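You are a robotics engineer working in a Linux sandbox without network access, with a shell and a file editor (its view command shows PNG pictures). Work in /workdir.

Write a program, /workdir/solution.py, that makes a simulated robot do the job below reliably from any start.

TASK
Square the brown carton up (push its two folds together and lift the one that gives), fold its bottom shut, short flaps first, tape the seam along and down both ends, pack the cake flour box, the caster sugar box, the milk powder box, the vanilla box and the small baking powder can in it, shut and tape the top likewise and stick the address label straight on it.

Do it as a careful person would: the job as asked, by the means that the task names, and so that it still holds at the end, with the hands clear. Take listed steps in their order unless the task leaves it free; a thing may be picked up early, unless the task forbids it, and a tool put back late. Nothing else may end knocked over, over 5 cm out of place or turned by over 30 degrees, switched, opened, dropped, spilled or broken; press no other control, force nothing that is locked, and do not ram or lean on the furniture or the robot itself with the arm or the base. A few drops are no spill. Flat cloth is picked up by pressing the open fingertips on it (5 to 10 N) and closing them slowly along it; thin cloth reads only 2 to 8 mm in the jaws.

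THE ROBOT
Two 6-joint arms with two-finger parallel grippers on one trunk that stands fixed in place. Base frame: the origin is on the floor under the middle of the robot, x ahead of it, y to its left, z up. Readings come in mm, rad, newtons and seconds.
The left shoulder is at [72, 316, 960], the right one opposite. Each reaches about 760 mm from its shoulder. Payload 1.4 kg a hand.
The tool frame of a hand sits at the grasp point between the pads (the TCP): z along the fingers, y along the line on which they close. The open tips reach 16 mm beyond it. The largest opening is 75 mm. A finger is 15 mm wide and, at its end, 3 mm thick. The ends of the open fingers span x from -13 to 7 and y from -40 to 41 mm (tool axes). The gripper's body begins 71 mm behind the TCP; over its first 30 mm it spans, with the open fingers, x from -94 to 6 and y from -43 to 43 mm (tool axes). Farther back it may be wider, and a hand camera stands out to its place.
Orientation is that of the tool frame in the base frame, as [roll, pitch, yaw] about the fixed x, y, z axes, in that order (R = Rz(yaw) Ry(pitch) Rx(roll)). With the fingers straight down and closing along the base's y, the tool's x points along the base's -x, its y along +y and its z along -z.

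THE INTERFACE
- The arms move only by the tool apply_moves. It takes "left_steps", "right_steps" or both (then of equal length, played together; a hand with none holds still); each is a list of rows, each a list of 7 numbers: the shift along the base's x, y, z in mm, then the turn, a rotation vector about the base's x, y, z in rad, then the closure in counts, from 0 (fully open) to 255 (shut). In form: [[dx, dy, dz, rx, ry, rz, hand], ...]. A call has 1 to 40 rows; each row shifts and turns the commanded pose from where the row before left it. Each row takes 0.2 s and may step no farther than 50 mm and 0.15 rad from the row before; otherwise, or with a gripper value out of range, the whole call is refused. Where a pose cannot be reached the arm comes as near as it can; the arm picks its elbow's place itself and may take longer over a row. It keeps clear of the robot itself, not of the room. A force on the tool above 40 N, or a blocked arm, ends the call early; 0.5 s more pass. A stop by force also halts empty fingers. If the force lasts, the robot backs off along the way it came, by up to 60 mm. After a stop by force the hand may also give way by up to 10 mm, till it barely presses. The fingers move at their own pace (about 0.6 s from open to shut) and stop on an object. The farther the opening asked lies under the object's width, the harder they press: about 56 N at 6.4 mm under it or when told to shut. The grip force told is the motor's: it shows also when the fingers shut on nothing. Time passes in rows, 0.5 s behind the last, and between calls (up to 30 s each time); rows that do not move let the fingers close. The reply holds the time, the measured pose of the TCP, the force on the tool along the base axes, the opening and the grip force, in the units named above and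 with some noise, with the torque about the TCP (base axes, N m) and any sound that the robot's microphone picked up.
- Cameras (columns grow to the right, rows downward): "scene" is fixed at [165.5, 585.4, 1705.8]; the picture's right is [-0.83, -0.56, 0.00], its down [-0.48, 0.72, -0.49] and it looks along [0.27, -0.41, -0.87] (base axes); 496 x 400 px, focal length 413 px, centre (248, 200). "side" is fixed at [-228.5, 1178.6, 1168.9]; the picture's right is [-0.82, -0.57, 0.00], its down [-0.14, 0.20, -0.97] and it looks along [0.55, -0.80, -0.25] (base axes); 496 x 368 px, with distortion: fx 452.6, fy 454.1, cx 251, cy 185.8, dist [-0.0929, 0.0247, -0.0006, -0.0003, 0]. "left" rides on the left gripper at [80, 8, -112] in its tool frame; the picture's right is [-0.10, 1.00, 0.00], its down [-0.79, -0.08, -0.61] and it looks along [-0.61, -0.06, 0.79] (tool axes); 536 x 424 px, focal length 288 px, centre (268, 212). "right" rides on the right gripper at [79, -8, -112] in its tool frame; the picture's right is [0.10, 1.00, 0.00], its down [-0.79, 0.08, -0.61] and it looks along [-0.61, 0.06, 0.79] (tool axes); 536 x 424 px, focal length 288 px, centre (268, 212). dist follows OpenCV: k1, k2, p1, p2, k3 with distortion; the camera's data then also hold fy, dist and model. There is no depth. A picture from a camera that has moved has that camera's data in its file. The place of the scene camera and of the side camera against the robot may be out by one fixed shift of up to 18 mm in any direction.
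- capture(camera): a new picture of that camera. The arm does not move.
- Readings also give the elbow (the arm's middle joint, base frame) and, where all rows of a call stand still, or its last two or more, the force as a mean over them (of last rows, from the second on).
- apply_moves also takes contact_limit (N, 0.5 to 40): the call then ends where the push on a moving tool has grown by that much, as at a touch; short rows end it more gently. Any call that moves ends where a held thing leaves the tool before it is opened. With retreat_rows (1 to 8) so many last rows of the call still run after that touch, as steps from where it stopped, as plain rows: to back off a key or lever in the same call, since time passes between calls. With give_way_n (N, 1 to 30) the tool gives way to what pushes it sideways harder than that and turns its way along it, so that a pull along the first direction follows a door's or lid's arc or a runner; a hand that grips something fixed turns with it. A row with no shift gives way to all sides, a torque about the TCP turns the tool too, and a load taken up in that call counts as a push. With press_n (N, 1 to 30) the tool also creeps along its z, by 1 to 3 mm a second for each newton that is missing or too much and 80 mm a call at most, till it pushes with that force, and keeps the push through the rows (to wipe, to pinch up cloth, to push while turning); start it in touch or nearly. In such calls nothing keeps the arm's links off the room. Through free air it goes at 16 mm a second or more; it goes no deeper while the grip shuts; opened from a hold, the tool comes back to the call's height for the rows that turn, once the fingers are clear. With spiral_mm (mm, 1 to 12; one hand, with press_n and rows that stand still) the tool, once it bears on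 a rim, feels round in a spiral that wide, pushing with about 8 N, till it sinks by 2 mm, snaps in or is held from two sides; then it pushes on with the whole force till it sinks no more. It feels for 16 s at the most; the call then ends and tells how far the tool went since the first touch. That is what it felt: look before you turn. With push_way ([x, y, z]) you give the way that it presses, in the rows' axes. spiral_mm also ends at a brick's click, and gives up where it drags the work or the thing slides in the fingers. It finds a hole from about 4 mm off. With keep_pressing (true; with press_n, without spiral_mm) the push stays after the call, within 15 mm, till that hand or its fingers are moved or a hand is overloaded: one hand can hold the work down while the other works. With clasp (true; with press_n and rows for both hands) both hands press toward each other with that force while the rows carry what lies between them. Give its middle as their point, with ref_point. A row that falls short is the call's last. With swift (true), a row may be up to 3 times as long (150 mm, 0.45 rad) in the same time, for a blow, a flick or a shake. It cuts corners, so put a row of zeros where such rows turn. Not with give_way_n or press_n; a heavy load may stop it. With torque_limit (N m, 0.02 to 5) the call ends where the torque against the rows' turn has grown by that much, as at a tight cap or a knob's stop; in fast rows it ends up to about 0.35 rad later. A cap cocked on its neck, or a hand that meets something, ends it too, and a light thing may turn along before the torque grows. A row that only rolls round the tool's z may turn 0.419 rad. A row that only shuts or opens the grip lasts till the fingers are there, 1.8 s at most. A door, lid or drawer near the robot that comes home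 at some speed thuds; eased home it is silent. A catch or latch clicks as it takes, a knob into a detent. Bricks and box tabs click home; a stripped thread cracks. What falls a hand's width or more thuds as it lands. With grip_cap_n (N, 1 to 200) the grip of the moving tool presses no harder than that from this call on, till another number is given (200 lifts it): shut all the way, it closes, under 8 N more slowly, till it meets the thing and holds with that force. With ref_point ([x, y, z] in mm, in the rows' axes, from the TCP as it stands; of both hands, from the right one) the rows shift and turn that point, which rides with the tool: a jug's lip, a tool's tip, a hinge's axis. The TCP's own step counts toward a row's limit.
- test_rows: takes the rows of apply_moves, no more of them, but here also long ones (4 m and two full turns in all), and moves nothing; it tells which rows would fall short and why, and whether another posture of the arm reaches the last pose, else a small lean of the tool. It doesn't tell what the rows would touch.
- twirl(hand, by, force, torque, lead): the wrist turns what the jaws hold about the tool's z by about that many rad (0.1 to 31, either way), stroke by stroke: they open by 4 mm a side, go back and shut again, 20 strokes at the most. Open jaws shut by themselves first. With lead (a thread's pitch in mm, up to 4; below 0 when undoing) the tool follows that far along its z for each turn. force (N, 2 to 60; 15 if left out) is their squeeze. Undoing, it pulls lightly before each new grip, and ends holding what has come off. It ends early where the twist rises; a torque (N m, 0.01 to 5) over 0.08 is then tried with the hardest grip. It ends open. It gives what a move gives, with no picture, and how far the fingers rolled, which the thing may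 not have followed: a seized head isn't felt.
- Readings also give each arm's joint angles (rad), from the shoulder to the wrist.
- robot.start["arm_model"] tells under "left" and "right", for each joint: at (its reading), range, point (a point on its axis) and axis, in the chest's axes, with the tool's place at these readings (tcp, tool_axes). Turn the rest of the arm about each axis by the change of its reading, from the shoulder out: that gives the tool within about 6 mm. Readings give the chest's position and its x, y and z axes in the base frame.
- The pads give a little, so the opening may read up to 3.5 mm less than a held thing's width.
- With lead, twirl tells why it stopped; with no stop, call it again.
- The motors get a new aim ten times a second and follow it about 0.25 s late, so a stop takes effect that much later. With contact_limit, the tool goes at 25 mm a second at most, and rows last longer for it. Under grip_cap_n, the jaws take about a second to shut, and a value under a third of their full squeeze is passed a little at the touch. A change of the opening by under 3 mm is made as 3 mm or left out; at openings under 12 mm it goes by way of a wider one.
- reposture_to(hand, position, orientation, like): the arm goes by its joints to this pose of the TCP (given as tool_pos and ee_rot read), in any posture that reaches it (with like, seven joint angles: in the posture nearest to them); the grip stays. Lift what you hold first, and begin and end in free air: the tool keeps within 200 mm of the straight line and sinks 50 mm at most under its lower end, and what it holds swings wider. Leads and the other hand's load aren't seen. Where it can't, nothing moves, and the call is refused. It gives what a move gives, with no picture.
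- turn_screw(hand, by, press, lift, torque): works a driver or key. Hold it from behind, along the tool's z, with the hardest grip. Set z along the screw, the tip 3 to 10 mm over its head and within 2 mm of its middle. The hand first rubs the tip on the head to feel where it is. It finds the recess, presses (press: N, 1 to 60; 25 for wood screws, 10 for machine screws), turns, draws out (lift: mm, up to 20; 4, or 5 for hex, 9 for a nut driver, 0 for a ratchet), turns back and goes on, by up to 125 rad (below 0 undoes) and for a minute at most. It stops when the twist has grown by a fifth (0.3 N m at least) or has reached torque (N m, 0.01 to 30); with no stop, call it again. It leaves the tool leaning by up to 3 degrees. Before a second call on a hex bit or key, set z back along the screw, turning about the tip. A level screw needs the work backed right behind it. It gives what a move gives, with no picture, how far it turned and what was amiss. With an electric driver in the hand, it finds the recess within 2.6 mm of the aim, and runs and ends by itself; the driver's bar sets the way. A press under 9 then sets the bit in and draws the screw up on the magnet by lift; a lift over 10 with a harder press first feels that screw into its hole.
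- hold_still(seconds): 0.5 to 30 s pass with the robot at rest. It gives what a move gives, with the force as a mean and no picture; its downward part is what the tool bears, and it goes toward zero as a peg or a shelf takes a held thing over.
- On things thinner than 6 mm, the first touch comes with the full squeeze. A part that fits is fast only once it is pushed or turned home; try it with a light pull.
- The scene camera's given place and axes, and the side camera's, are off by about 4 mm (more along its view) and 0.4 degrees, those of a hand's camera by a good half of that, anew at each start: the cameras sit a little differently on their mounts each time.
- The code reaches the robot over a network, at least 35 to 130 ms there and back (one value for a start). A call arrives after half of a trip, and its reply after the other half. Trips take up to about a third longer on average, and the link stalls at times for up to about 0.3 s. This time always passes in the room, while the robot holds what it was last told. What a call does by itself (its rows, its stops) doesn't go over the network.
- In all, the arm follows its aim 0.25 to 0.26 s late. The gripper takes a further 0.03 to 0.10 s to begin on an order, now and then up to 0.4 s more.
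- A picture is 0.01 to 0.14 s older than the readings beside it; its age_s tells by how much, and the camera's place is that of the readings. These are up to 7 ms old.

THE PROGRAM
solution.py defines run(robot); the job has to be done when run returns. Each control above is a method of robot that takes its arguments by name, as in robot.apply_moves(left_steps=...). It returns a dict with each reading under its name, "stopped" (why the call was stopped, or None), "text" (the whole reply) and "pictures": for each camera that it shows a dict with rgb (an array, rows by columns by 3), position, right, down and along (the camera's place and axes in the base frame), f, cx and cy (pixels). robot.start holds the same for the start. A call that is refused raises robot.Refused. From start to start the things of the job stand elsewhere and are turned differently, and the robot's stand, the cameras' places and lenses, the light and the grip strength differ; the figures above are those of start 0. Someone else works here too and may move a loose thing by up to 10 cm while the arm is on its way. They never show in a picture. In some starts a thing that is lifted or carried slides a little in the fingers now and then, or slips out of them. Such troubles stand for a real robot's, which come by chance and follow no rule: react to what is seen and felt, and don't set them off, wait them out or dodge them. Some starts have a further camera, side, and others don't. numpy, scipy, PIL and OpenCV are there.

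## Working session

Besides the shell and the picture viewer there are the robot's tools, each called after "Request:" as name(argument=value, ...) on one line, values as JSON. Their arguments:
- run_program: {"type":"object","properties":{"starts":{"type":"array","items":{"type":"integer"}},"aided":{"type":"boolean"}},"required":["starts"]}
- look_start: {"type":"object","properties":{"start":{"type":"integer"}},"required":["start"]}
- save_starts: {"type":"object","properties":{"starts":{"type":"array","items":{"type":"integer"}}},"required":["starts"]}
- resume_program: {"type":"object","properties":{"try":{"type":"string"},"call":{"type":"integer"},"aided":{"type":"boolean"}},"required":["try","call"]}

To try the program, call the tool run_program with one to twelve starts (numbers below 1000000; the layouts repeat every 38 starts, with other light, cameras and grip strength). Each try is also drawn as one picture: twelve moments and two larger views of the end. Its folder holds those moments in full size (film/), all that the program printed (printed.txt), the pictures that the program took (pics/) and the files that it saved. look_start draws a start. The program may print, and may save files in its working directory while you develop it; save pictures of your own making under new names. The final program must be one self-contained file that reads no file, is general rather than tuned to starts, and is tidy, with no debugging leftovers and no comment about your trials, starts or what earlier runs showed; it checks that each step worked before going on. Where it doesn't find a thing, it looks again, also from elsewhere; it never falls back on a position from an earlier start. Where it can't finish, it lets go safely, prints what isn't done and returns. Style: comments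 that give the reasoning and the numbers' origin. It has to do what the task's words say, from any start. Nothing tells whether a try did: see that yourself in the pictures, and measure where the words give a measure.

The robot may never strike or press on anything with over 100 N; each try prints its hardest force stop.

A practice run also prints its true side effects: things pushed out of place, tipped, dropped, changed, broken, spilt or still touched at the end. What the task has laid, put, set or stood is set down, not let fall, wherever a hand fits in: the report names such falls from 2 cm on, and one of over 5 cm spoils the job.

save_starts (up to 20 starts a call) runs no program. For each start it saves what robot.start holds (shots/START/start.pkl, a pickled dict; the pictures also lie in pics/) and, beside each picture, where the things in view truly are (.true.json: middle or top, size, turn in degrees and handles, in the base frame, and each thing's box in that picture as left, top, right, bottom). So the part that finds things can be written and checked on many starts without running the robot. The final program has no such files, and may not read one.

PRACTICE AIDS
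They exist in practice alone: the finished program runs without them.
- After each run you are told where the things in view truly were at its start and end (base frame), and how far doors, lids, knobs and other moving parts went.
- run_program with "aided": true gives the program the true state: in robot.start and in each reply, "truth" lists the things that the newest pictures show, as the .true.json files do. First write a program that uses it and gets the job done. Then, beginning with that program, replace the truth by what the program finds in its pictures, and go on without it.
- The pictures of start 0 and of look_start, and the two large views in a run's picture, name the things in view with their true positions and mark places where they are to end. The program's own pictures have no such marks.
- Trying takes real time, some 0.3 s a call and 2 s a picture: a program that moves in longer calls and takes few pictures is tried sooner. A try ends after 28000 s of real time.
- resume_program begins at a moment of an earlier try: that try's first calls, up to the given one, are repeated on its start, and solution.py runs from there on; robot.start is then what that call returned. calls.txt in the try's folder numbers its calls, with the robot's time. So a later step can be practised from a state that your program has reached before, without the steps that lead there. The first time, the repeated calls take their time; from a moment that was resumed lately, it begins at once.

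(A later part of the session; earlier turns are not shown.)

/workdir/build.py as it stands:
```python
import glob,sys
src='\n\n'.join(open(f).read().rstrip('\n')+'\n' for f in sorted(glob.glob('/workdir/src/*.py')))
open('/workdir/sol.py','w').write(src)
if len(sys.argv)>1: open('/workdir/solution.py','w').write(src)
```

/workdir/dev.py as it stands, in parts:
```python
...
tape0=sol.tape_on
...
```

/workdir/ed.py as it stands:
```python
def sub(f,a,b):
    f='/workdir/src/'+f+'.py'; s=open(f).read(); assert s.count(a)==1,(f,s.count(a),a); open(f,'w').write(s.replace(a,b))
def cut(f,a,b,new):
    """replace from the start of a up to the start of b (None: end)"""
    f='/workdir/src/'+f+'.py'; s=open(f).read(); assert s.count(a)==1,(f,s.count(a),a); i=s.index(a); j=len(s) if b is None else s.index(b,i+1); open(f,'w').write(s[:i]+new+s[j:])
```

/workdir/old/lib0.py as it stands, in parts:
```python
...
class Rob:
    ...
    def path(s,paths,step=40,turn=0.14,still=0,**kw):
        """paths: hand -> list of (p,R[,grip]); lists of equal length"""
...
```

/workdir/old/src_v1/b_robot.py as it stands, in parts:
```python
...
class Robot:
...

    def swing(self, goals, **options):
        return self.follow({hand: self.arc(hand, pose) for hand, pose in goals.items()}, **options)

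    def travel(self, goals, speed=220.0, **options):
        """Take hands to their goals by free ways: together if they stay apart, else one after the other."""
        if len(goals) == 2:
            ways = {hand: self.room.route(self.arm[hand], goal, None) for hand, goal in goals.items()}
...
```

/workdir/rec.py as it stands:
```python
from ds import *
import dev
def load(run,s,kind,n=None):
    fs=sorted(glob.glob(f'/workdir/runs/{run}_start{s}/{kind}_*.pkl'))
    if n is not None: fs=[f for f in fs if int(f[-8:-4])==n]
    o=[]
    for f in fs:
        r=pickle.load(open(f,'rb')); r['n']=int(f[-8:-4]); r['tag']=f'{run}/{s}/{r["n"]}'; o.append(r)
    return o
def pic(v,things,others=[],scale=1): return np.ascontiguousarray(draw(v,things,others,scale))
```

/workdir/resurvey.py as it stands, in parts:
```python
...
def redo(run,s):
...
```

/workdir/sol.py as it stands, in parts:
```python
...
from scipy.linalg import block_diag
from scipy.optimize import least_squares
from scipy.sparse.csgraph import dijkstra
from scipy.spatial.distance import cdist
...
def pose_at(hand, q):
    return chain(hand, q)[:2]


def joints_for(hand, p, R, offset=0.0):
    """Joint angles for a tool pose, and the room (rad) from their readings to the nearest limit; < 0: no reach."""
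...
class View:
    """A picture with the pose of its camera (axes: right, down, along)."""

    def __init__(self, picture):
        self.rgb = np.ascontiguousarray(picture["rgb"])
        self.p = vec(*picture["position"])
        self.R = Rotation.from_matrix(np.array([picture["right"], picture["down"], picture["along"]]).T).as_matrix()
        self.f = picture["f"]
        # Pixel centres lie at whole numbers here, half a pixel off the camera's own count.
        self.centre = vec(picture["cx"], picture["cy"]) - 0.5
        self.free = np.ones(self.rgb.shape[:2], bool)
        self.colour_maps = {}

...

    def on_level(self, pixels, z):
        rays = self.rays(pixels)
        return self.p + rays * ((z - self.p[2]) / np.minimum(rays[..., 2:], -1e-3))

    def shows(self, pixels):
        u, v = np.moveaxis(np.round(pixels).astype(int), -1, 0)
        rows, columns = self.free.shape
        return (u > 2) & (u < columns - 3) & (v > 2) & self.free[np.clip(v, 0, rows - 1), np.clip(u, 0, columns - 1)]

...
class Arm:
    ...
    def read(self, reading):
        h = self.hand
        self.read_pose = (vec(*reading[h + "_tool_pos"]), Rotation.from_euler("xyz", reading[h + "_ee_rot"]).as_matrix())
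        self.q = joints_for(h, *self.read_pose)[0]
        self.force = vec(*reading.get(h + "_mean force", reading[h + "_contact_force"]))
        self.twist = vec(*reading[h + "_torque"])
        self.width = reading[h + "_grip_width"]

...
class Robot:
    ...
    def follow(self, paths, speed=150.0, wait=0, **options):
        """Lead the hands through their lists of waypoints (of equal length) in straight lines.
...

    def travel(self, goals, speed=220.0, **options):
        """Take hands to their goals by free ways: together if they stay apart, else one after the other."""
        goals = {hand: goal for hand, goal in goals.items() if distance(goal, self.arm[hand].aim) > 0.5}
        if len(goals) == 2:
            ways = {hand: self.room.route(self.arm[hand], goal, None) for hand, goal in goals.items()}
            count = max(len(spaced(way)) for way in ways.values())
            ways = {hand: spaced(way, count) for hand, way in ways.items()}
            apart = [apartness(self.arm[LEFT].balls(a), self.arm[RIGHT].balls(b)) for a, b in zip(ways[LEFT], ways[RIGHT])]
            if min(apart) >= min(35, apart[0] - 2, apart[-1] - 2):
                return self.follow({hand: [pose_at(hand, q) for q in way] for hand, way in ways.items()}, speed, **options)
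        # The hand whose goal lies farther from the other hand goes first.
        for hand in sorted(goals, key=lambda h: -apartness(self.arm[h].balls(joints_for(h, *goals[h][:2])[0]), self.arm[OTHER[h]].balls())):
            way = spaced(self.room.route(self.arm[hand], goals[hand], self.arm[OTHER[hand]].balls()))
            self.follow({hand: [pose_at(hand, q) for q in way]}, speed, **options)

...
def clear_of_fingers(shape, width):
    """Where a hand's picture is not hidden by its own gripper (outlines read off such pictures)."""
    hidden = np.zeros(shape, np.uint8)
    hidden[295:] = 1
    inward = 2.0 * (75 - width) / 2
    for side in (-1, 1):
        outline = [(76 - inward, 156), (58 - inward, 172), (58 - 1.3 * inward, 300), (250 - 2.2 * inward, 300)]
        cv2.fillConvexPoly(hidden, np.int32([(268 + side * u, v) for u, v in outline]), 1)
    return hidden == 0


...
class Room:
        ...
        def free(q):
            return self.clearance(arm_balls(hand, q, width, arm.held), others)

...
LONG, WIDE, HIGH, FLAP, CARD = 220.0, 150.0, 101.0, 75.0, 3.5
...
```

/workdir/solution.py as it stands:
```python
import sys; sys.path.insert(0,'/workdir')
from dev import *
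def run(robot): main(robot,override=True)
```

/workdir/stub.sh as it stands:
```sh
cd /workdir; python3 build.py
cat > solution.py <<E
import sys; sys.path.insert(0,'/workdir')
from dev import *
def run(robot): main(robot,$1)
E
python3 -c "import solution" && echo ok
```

```bash
cd /workdir && cat resurvey.py | head -30; free -m; sed -n 80,190p src/c_calib.py
```

```text
# replay look_round on saved survey views
from rec import *
import sol,io,contextlib
class L:
    def __init__(s,n): s.start=pickle.load(open(f'/workdir/shots/{n%38}/start.pkl','rb'))
def redo(run,s):
    V=load(run,s,'survey')[0]['views']; j=Job(L(s)); extra=[]
    def sv(job): c=Calibration(job.arm,V[:18]); c.solve(); return c
    sol.survey=sv
    def pictures(target,hands,swing,far):
        if far==480: extra.append(np.int32(target))
        o=[copy(v) for v in V[18:] if v.hand in hands]
        for v in o: place(v,j.arm[v.hand])
        return o
    j.pictures=pictures; t=time.time(); dev.MER.clear()
    try: look_round(j)
    except Trouble as e: print(e)
    T=TT.truth(s%38)
    for v in V: T.update(v.truth)
    print(s,'%.0fs'%(time.time()-t),extra,j.table_edge,'z',*['%.1f'%(j.things[n].p[2]-k.p[2]) for n,k in {**GOODS,TAPE_GUN:GUN,ADDRESS:LABEL,'board':BOARD,CARTON:flat_carton()}.items() if n in j.things],end=' '); dev.fit_frame(j,T)
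    return j
if __name__=='__main__':
  for s in eval(sys.argv[2]): redo(sys.argv[1],s)
               total        used        free      shared  buff/cache   available
Mem:            3984         329        3519          13         365        3655
Swap:              0           0           0
            origins = np.array([views[i].p for i, _ in track])
            point, firmness = meeting_point(origins, np.array([views[i].rays(pixel) for i, pixel in track]))
            # Keep what lies on or over the table, seen from two sides, and off by no more than 9 degrees.
            miss = max(np.linalg.norm(views[i].project(point) - pixel) for i, pixel in track)
            if firmness > 0.01 and miss < 45 and 150 < point[0] < 1100 and abs(point[1]) < 800 and 660 < point[2] < 1200:
                sightings += [(i, len(points), *pixel) for i, pixel in track]
                points.append(point)
        self.points, sightings = np.array(points).reshape(-1, 3), np.array(sightings).reshape(-1, 4)
        self.seen_in, self.seen, self.pixels = sightings[:, 0].astype(int), sightings[:, 1].astype(int), sightings[:, 2:]
        self.miss = np.zeros(len(sightings))

    def apply(self):
        for k, hand in enumerate(SIDE):
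            arm, own = self.arms[hand], self.values[18 * k:18 * k + 18]
            arm.offset, arm.give, arm.mount = own[:6].copy(), GEAR_GIVE + own[6:12], own[12:].copy()
        for i, view in enumerate(self.views):
            place(view, self.arms[view.hand], self.values[36 + 6 * i:42 + 6 * i])

    def camera_by_values(self, i):
        view, slopes = self.views[i], np.zeros((6, len(self.values)))
        by_joint, by_mount = camera_slopes(view)
        first = 18 * list(SIDE).index(view.hand)
        slopes[:, first:first + 18] = np.hstack([by_joint, by_joint * view.torque, by_mount])
        slopes[:, 36 + 6 * i:42 + 6 * i] = by_joint
        return slopes

    def step(self, tolerance, more=(0, 0)):
        """One Gauss-Newton step; sightings off by over tolerance pixels count less and less.

        more: a further normal matrix and gradient over the cameras' shifts and turns, which are returned.
        """
        n, m = len(self.views), len(self.points)
        cameras, gradient = np.zeros((6 * n, 6 * n)), np.zeros(6 * n)
        mixed, own, own_gradient = np.zeros((6 * n, m, 3)), np.tile(1e-5 * np.eye(3), (m, 1, 1)), np.zeros((m, 3))
        for i, view in enumerate(self.views):
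            mine, block = self.seen_in == i, slice(6 * i, 6 * i + 6)
            which = self.seen[mine]
            error = view.project(self.points[which]) - self.pixels[mine]
            self.miss[mine] = np.linalg.norm(error, axis=1)
            # A feature's place is good to about 0.4 pixels.
            weight = 1 / (0.4 * np.sqrt(1 + (self.miss[mine] / tolerance) ** 2))
            by_point, by_camera = (s * weight[:, None, None] for s in pixel_slopes(view, self.points[which]))
            error = error * weight[:, None]
            cameras[block, block] = np.einsum("nki,nkj->ij", by_camera, by_camera)
            gradient[block] = np.einsum("nki,nk->i", by_camera, error)
            mixed[block, which] = np.einsum("nki,nkj->inj", by_camera, by_point)
            own[which] += np.einsum("nki,nkj->nij", by_point, by_point)
            own_gradient[which] += np.einsum("nki,nk->ni", by_point, error)
        inverse = np.linalg.inv(own)
        reduced = np.einsum("cmi,mij->cmj", mixed, inverse).reshape(6 * n, -1)
        cameras -= reduced @ mixed.reshape(6 * n, -1).T
        gradient -= reduced @ own_gradient.ravel()
        cameras, gradient = cameras + more[0], gradient + more[1]
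        slopes = np.vstack([self.camera_by_values(i) for i in range(n)]) * self.spread
        normal = slopes.T @ cameras @ slopes + np.eye(len(self.values))
        change = -np.linalg.solve(normal, slopes.T @ gradient + self.values / self.spread)
        self.values += change * self.spread
        self.points -= np.einsum("mij,mj->mi", inverse, own_gradient + np.einsum("cmi,c->mi", mixed, slopes @ change))
        self.apply()
        return slopes @ change

    def solve(self):
        for k in range(22):
            self.step(max(0.6, 20 * 0.8 ** k))

    def refine(self, things, heights):
        """Go on with the edges of some things as well: their known sizes and heights (to 0.5 mm) fix scale and level."""
        free = vec(1, 1, 1, 0, 0, 1) > 0
        for reach in (2, 2, 2, 1.5, 1.2, 1.2):
            more, equations = [0, 0], {}
            for name, height in heights.items():
                matrix, gradient = edge_equations(things[name], free, self.views, bulk_of(things, name), reach)
                gradient[2] += 4 * (things[name].p[2] - height)
                own, mixed = np.linalg.inv(matrix[:4, :4] + np.diag((0.01, 0.01, 4, 0.01))), matrix[:4, 4:]
                more = [more[0] + matrix[4:, 4:] - mixed.T @ own @ mixed, more[1] + gradient[4:] - mixed.T @ own @ gradient[:4]]
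                equations[name] = own, mixed, gradient[:4]
            change = self.step(0.6, more)
            for name, (own, mixed, gradient) in equations.items():
                things[name] = things[name].changed(np.eye(6)[free].T @ -own @ (gradient + mixed @ change))


def pointing(tilt, toward=0.0, roll=0.0):
    """Tool axes with the fingers raised by tilt degrees from straight down, toward that azimuth."""
    return rot(Z, toward) @ rot(Y, -tilt) @ frame(-Z, x=-X) @ rot(Z, roll)


# Postures of the left arm for the survey (the right one mirrors them): place, tilt, azimuth, roll.
# They keep 200 mm over the table, short of the leaflet, and turn every wrist joint both ways.
SURVEY = [((235, 420, 1070), 17, 5, 0), ((350, 400, 1000), 8, 0, -40), ((340, 400, 1020), 45, -55, -25),
          ((330, 230, 1000), 55, -20, 45), ((290, 150, 1080), 20, -20, 0), ((370, 190, 1000), 22, -10, 65),
          ((380, 220, 980), 40, 25, -60), ((260, 520, 1050), 12, 10, 30), ((330, 380, 1060), 25, 40, 10)]


def survey_pose(hand, place, tilt, toward, roll):
    s = SIDE[hand]
    return vec(*place) * [1, s, 1], pointing(tilt, s * toward, s * roll)


def survey(robot):
    """Look over the table from all survey postures and calibrate the arms from the pictures."""
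    views = []
    for arm in robot.arm.values():
        arm.grip = SHUT    # shut fingers hide less of the picture
    for posture in SURVEY:
        robot.swing({hand: survey_pose(hand, *posture) for hand in SIDE}, speed=160, wait=2)
        views += [robot.look(hand) for hand in SIDE]
    calibration = Calibration(robot.arm, views)
    calibration.solve()
    for arm in robot.arm.values():
        arm.aim = arm.pose()
    return calibration
```

```bash
cd /workdir && python3 - <<'E'
from ed import *
sub('b_robot','    def travel(','''    def swing(self, goals, **options):
        """Turn all joints evenly to the goals, which keeps them within their ranges."""
        ways = {hand: np.linspace(*(joints_for(hand, *end)[0] for end in (self.arm[hand].aim, goal)), 7)[1:] for hand, goal in goals.items()}
        self.follow({hand: [pose_at(hand, q) for q in way] for hand, way in ways.items()}, **options)

    def travel(''')
E
cat > lint.py <<'E'
# undefined / unused names in sol.py
import ast,builtins,dis,re,sys
src=open('/workdir/sol.py').read(); tree=ast.parse(src); sys.path.insert(0,'/workdir'); import sol
used=set()
def walk(c):
    for i in dis.get_instructions(c):
        if i.opname in('LOAD_GLOBAL','LOAD_NAME'):
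            used.add(i.argval)
            if i.opname=='LOAD_GLOBAL' and not hasattr(sol,i.argval) and not hasattr(builtins,i.argval): print('undefined',i.argval,c.co_name)
    for k in c.co_consts:
        if hasattr(k,'co_code'): walk(k)
walk(compile(src,'sol','exec'))
print('unused',[n for n in vars(sol) if n not in used and not n.startswith('__') and n!='run'])
stored={n.attr for n in ast.walk(tree) if isinstance(n,ast.Attribute) and isinstance(n.ctx,ast.Store)}
loaded={n.attr for n in ast.walk(tree) if isinstance(n,ast.Attribute) and isinstance(n.ctx,ast.Load)}
members={m for c in vars(sol).values() if isinstance(c,type) and c.__module__=='sol' for m in vars(c) if not m.startswith('__')}
for n in ast.walk(tree):
    if isinstance(n,ast.Attribute) and isinstance(n.value,ast.Name) and n.value.id in('job','robot','self','arm','carton','view') and n.attr not in stored|members: print('no attribute',n.value.id,n.attr,n.lineno)
print('unused members',(members|stored)-loaded)
for f in ast.walk(tree):
    if isinstance(f,ast.FunctionDef):
        L={n.id for n in ast.walk(f) if isinstance(n,ast.Name) and isinstance(n.ctx,ast.Load)}
        u={n.id for n in ast.walk(f) if isinstance(n,ast.Name) and isinstance(n.ctx,ast.Store)}|{a.arg for a in f.args.args}
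        u-=L|{'_','self'}
        if u: print('unused in',f.name,u)
print(len(src.split('\n')),'lines; over 130:',sum(len(l)>130 for l in src.split('\n')))
E
python3 build.py; python3 lint.py; OPENBLAS_NUM_THREADS=1 python3 - <<'E'
import resource,resurvey
print(resource.getrusage(0).ru_maxrss/1e3)
resurvey.redo('071',10)
print(resource.getrusage(0).ru_maxrss/1e3)
E
```

```text
unused ['least_squares']
unused members {'twist', 'on_level'}
unused in refined {'views', 'others'}
2604 lines; over 130: 50
96.704
10 30s [] 336.2063710138476 z -1.2 -0.6 -0.1 0.3 -0.4 1.6 4.9 -1.3 0.1 frame [0.  2.2 0.4] can(-1,1) gun(-2,-1) flour(0,-0) sugar(-0,-0) powder(-0,0) vanilla(1,1) label(2,-2) carton(0,0)
358.644
```

```bash
cd /workdir && python3 - <<'E'
import pickle,numpy as np,collections
c=collections.Counter()
for n in range(38):
    s=pickle.load(open(f'shots/{n}/start.pkl','rb'))
    for h in('left','right'):
        p=s['pictures'][h]; c[(p['rgb'].shape,round(p['f']/4)*4,round(p['cx']),round(p['cy']),'dist' in p)]+=1
print(c)
E
```

```text
Counter({((424, 536, 3), 288, 268, 212, False): 76})
```

```bash
cd /workdir && python3 - <<'E'
from ed import *
sub('a_base','''    """A picture with the pose of its camera (axes: right, down, along)."""''','''    """A hand's picture, without the rows that its gripper fills, and the pose of its camera (axes: right, down, along)."""''')
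sub('a_base','np.ascontiguousarray(picture["rgb"])','np.array(picture["rgb"][:296])')
cut('a_base','    def on_level(','    def shows(','')
sub('a_base','''        return (u > 2) & (u < columns - 3) & (v > 2) & self.free[np.clip(v, 0, rows - 1), np.clip(u, 0, columns - 1)]''','''        inside = (u > 2) & (u < columns - 3) & (v > 2) & (v < rows - 3)
        return inside & self.free[v * inside, u * inside]''')
sub('b_robot','''    hidden[295:] = 1
''','')
sub('a_base','from scipy.optimize import least_squares\n','')
s=open('dev.py').read(); s=s.replace("import sol\n","import sol\nfrom scipy.optimize import least_squares\ncv2=sol.cv2; cv2.setNumThreads(1)\n",1); open('dev.py','w').write(s)
E
grep -n "least_squares\|on_level" *.py | grep -v "^sol\|^dev\|^old" | head -5; bash stub.sh "override=True"; OPENBLAS_NUM_THREADS=1 python3 - <<'E'
from rec import *
import sol
# tape check on the recorded views
for s,n in ((10,215),(10,288),(5,197),(5,247),(5,322)):
    r=load('071',s,'loc',n)[0]; c=r['true']; corner=c.top-(LONG/2+CARD)*c.along
    a=dev.tape0(r['views'],corner+np.outer(range(10,221,10),c.along),c.away,Z); b=dev.tape0(r['views'],corner-np.outer(range(12,61,7),Z),c.away,-c.along)
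    print(s,n,''.join('#' if x else '.' for x in a),''.join('#' if x else '.' for x in b))
E
```

```text
ok
10 215 ###################... .......
10 288 ###################### .......
5 197 ..##....##............ .......
5 247 ###########........... .......
5 322 ###################### #######
```

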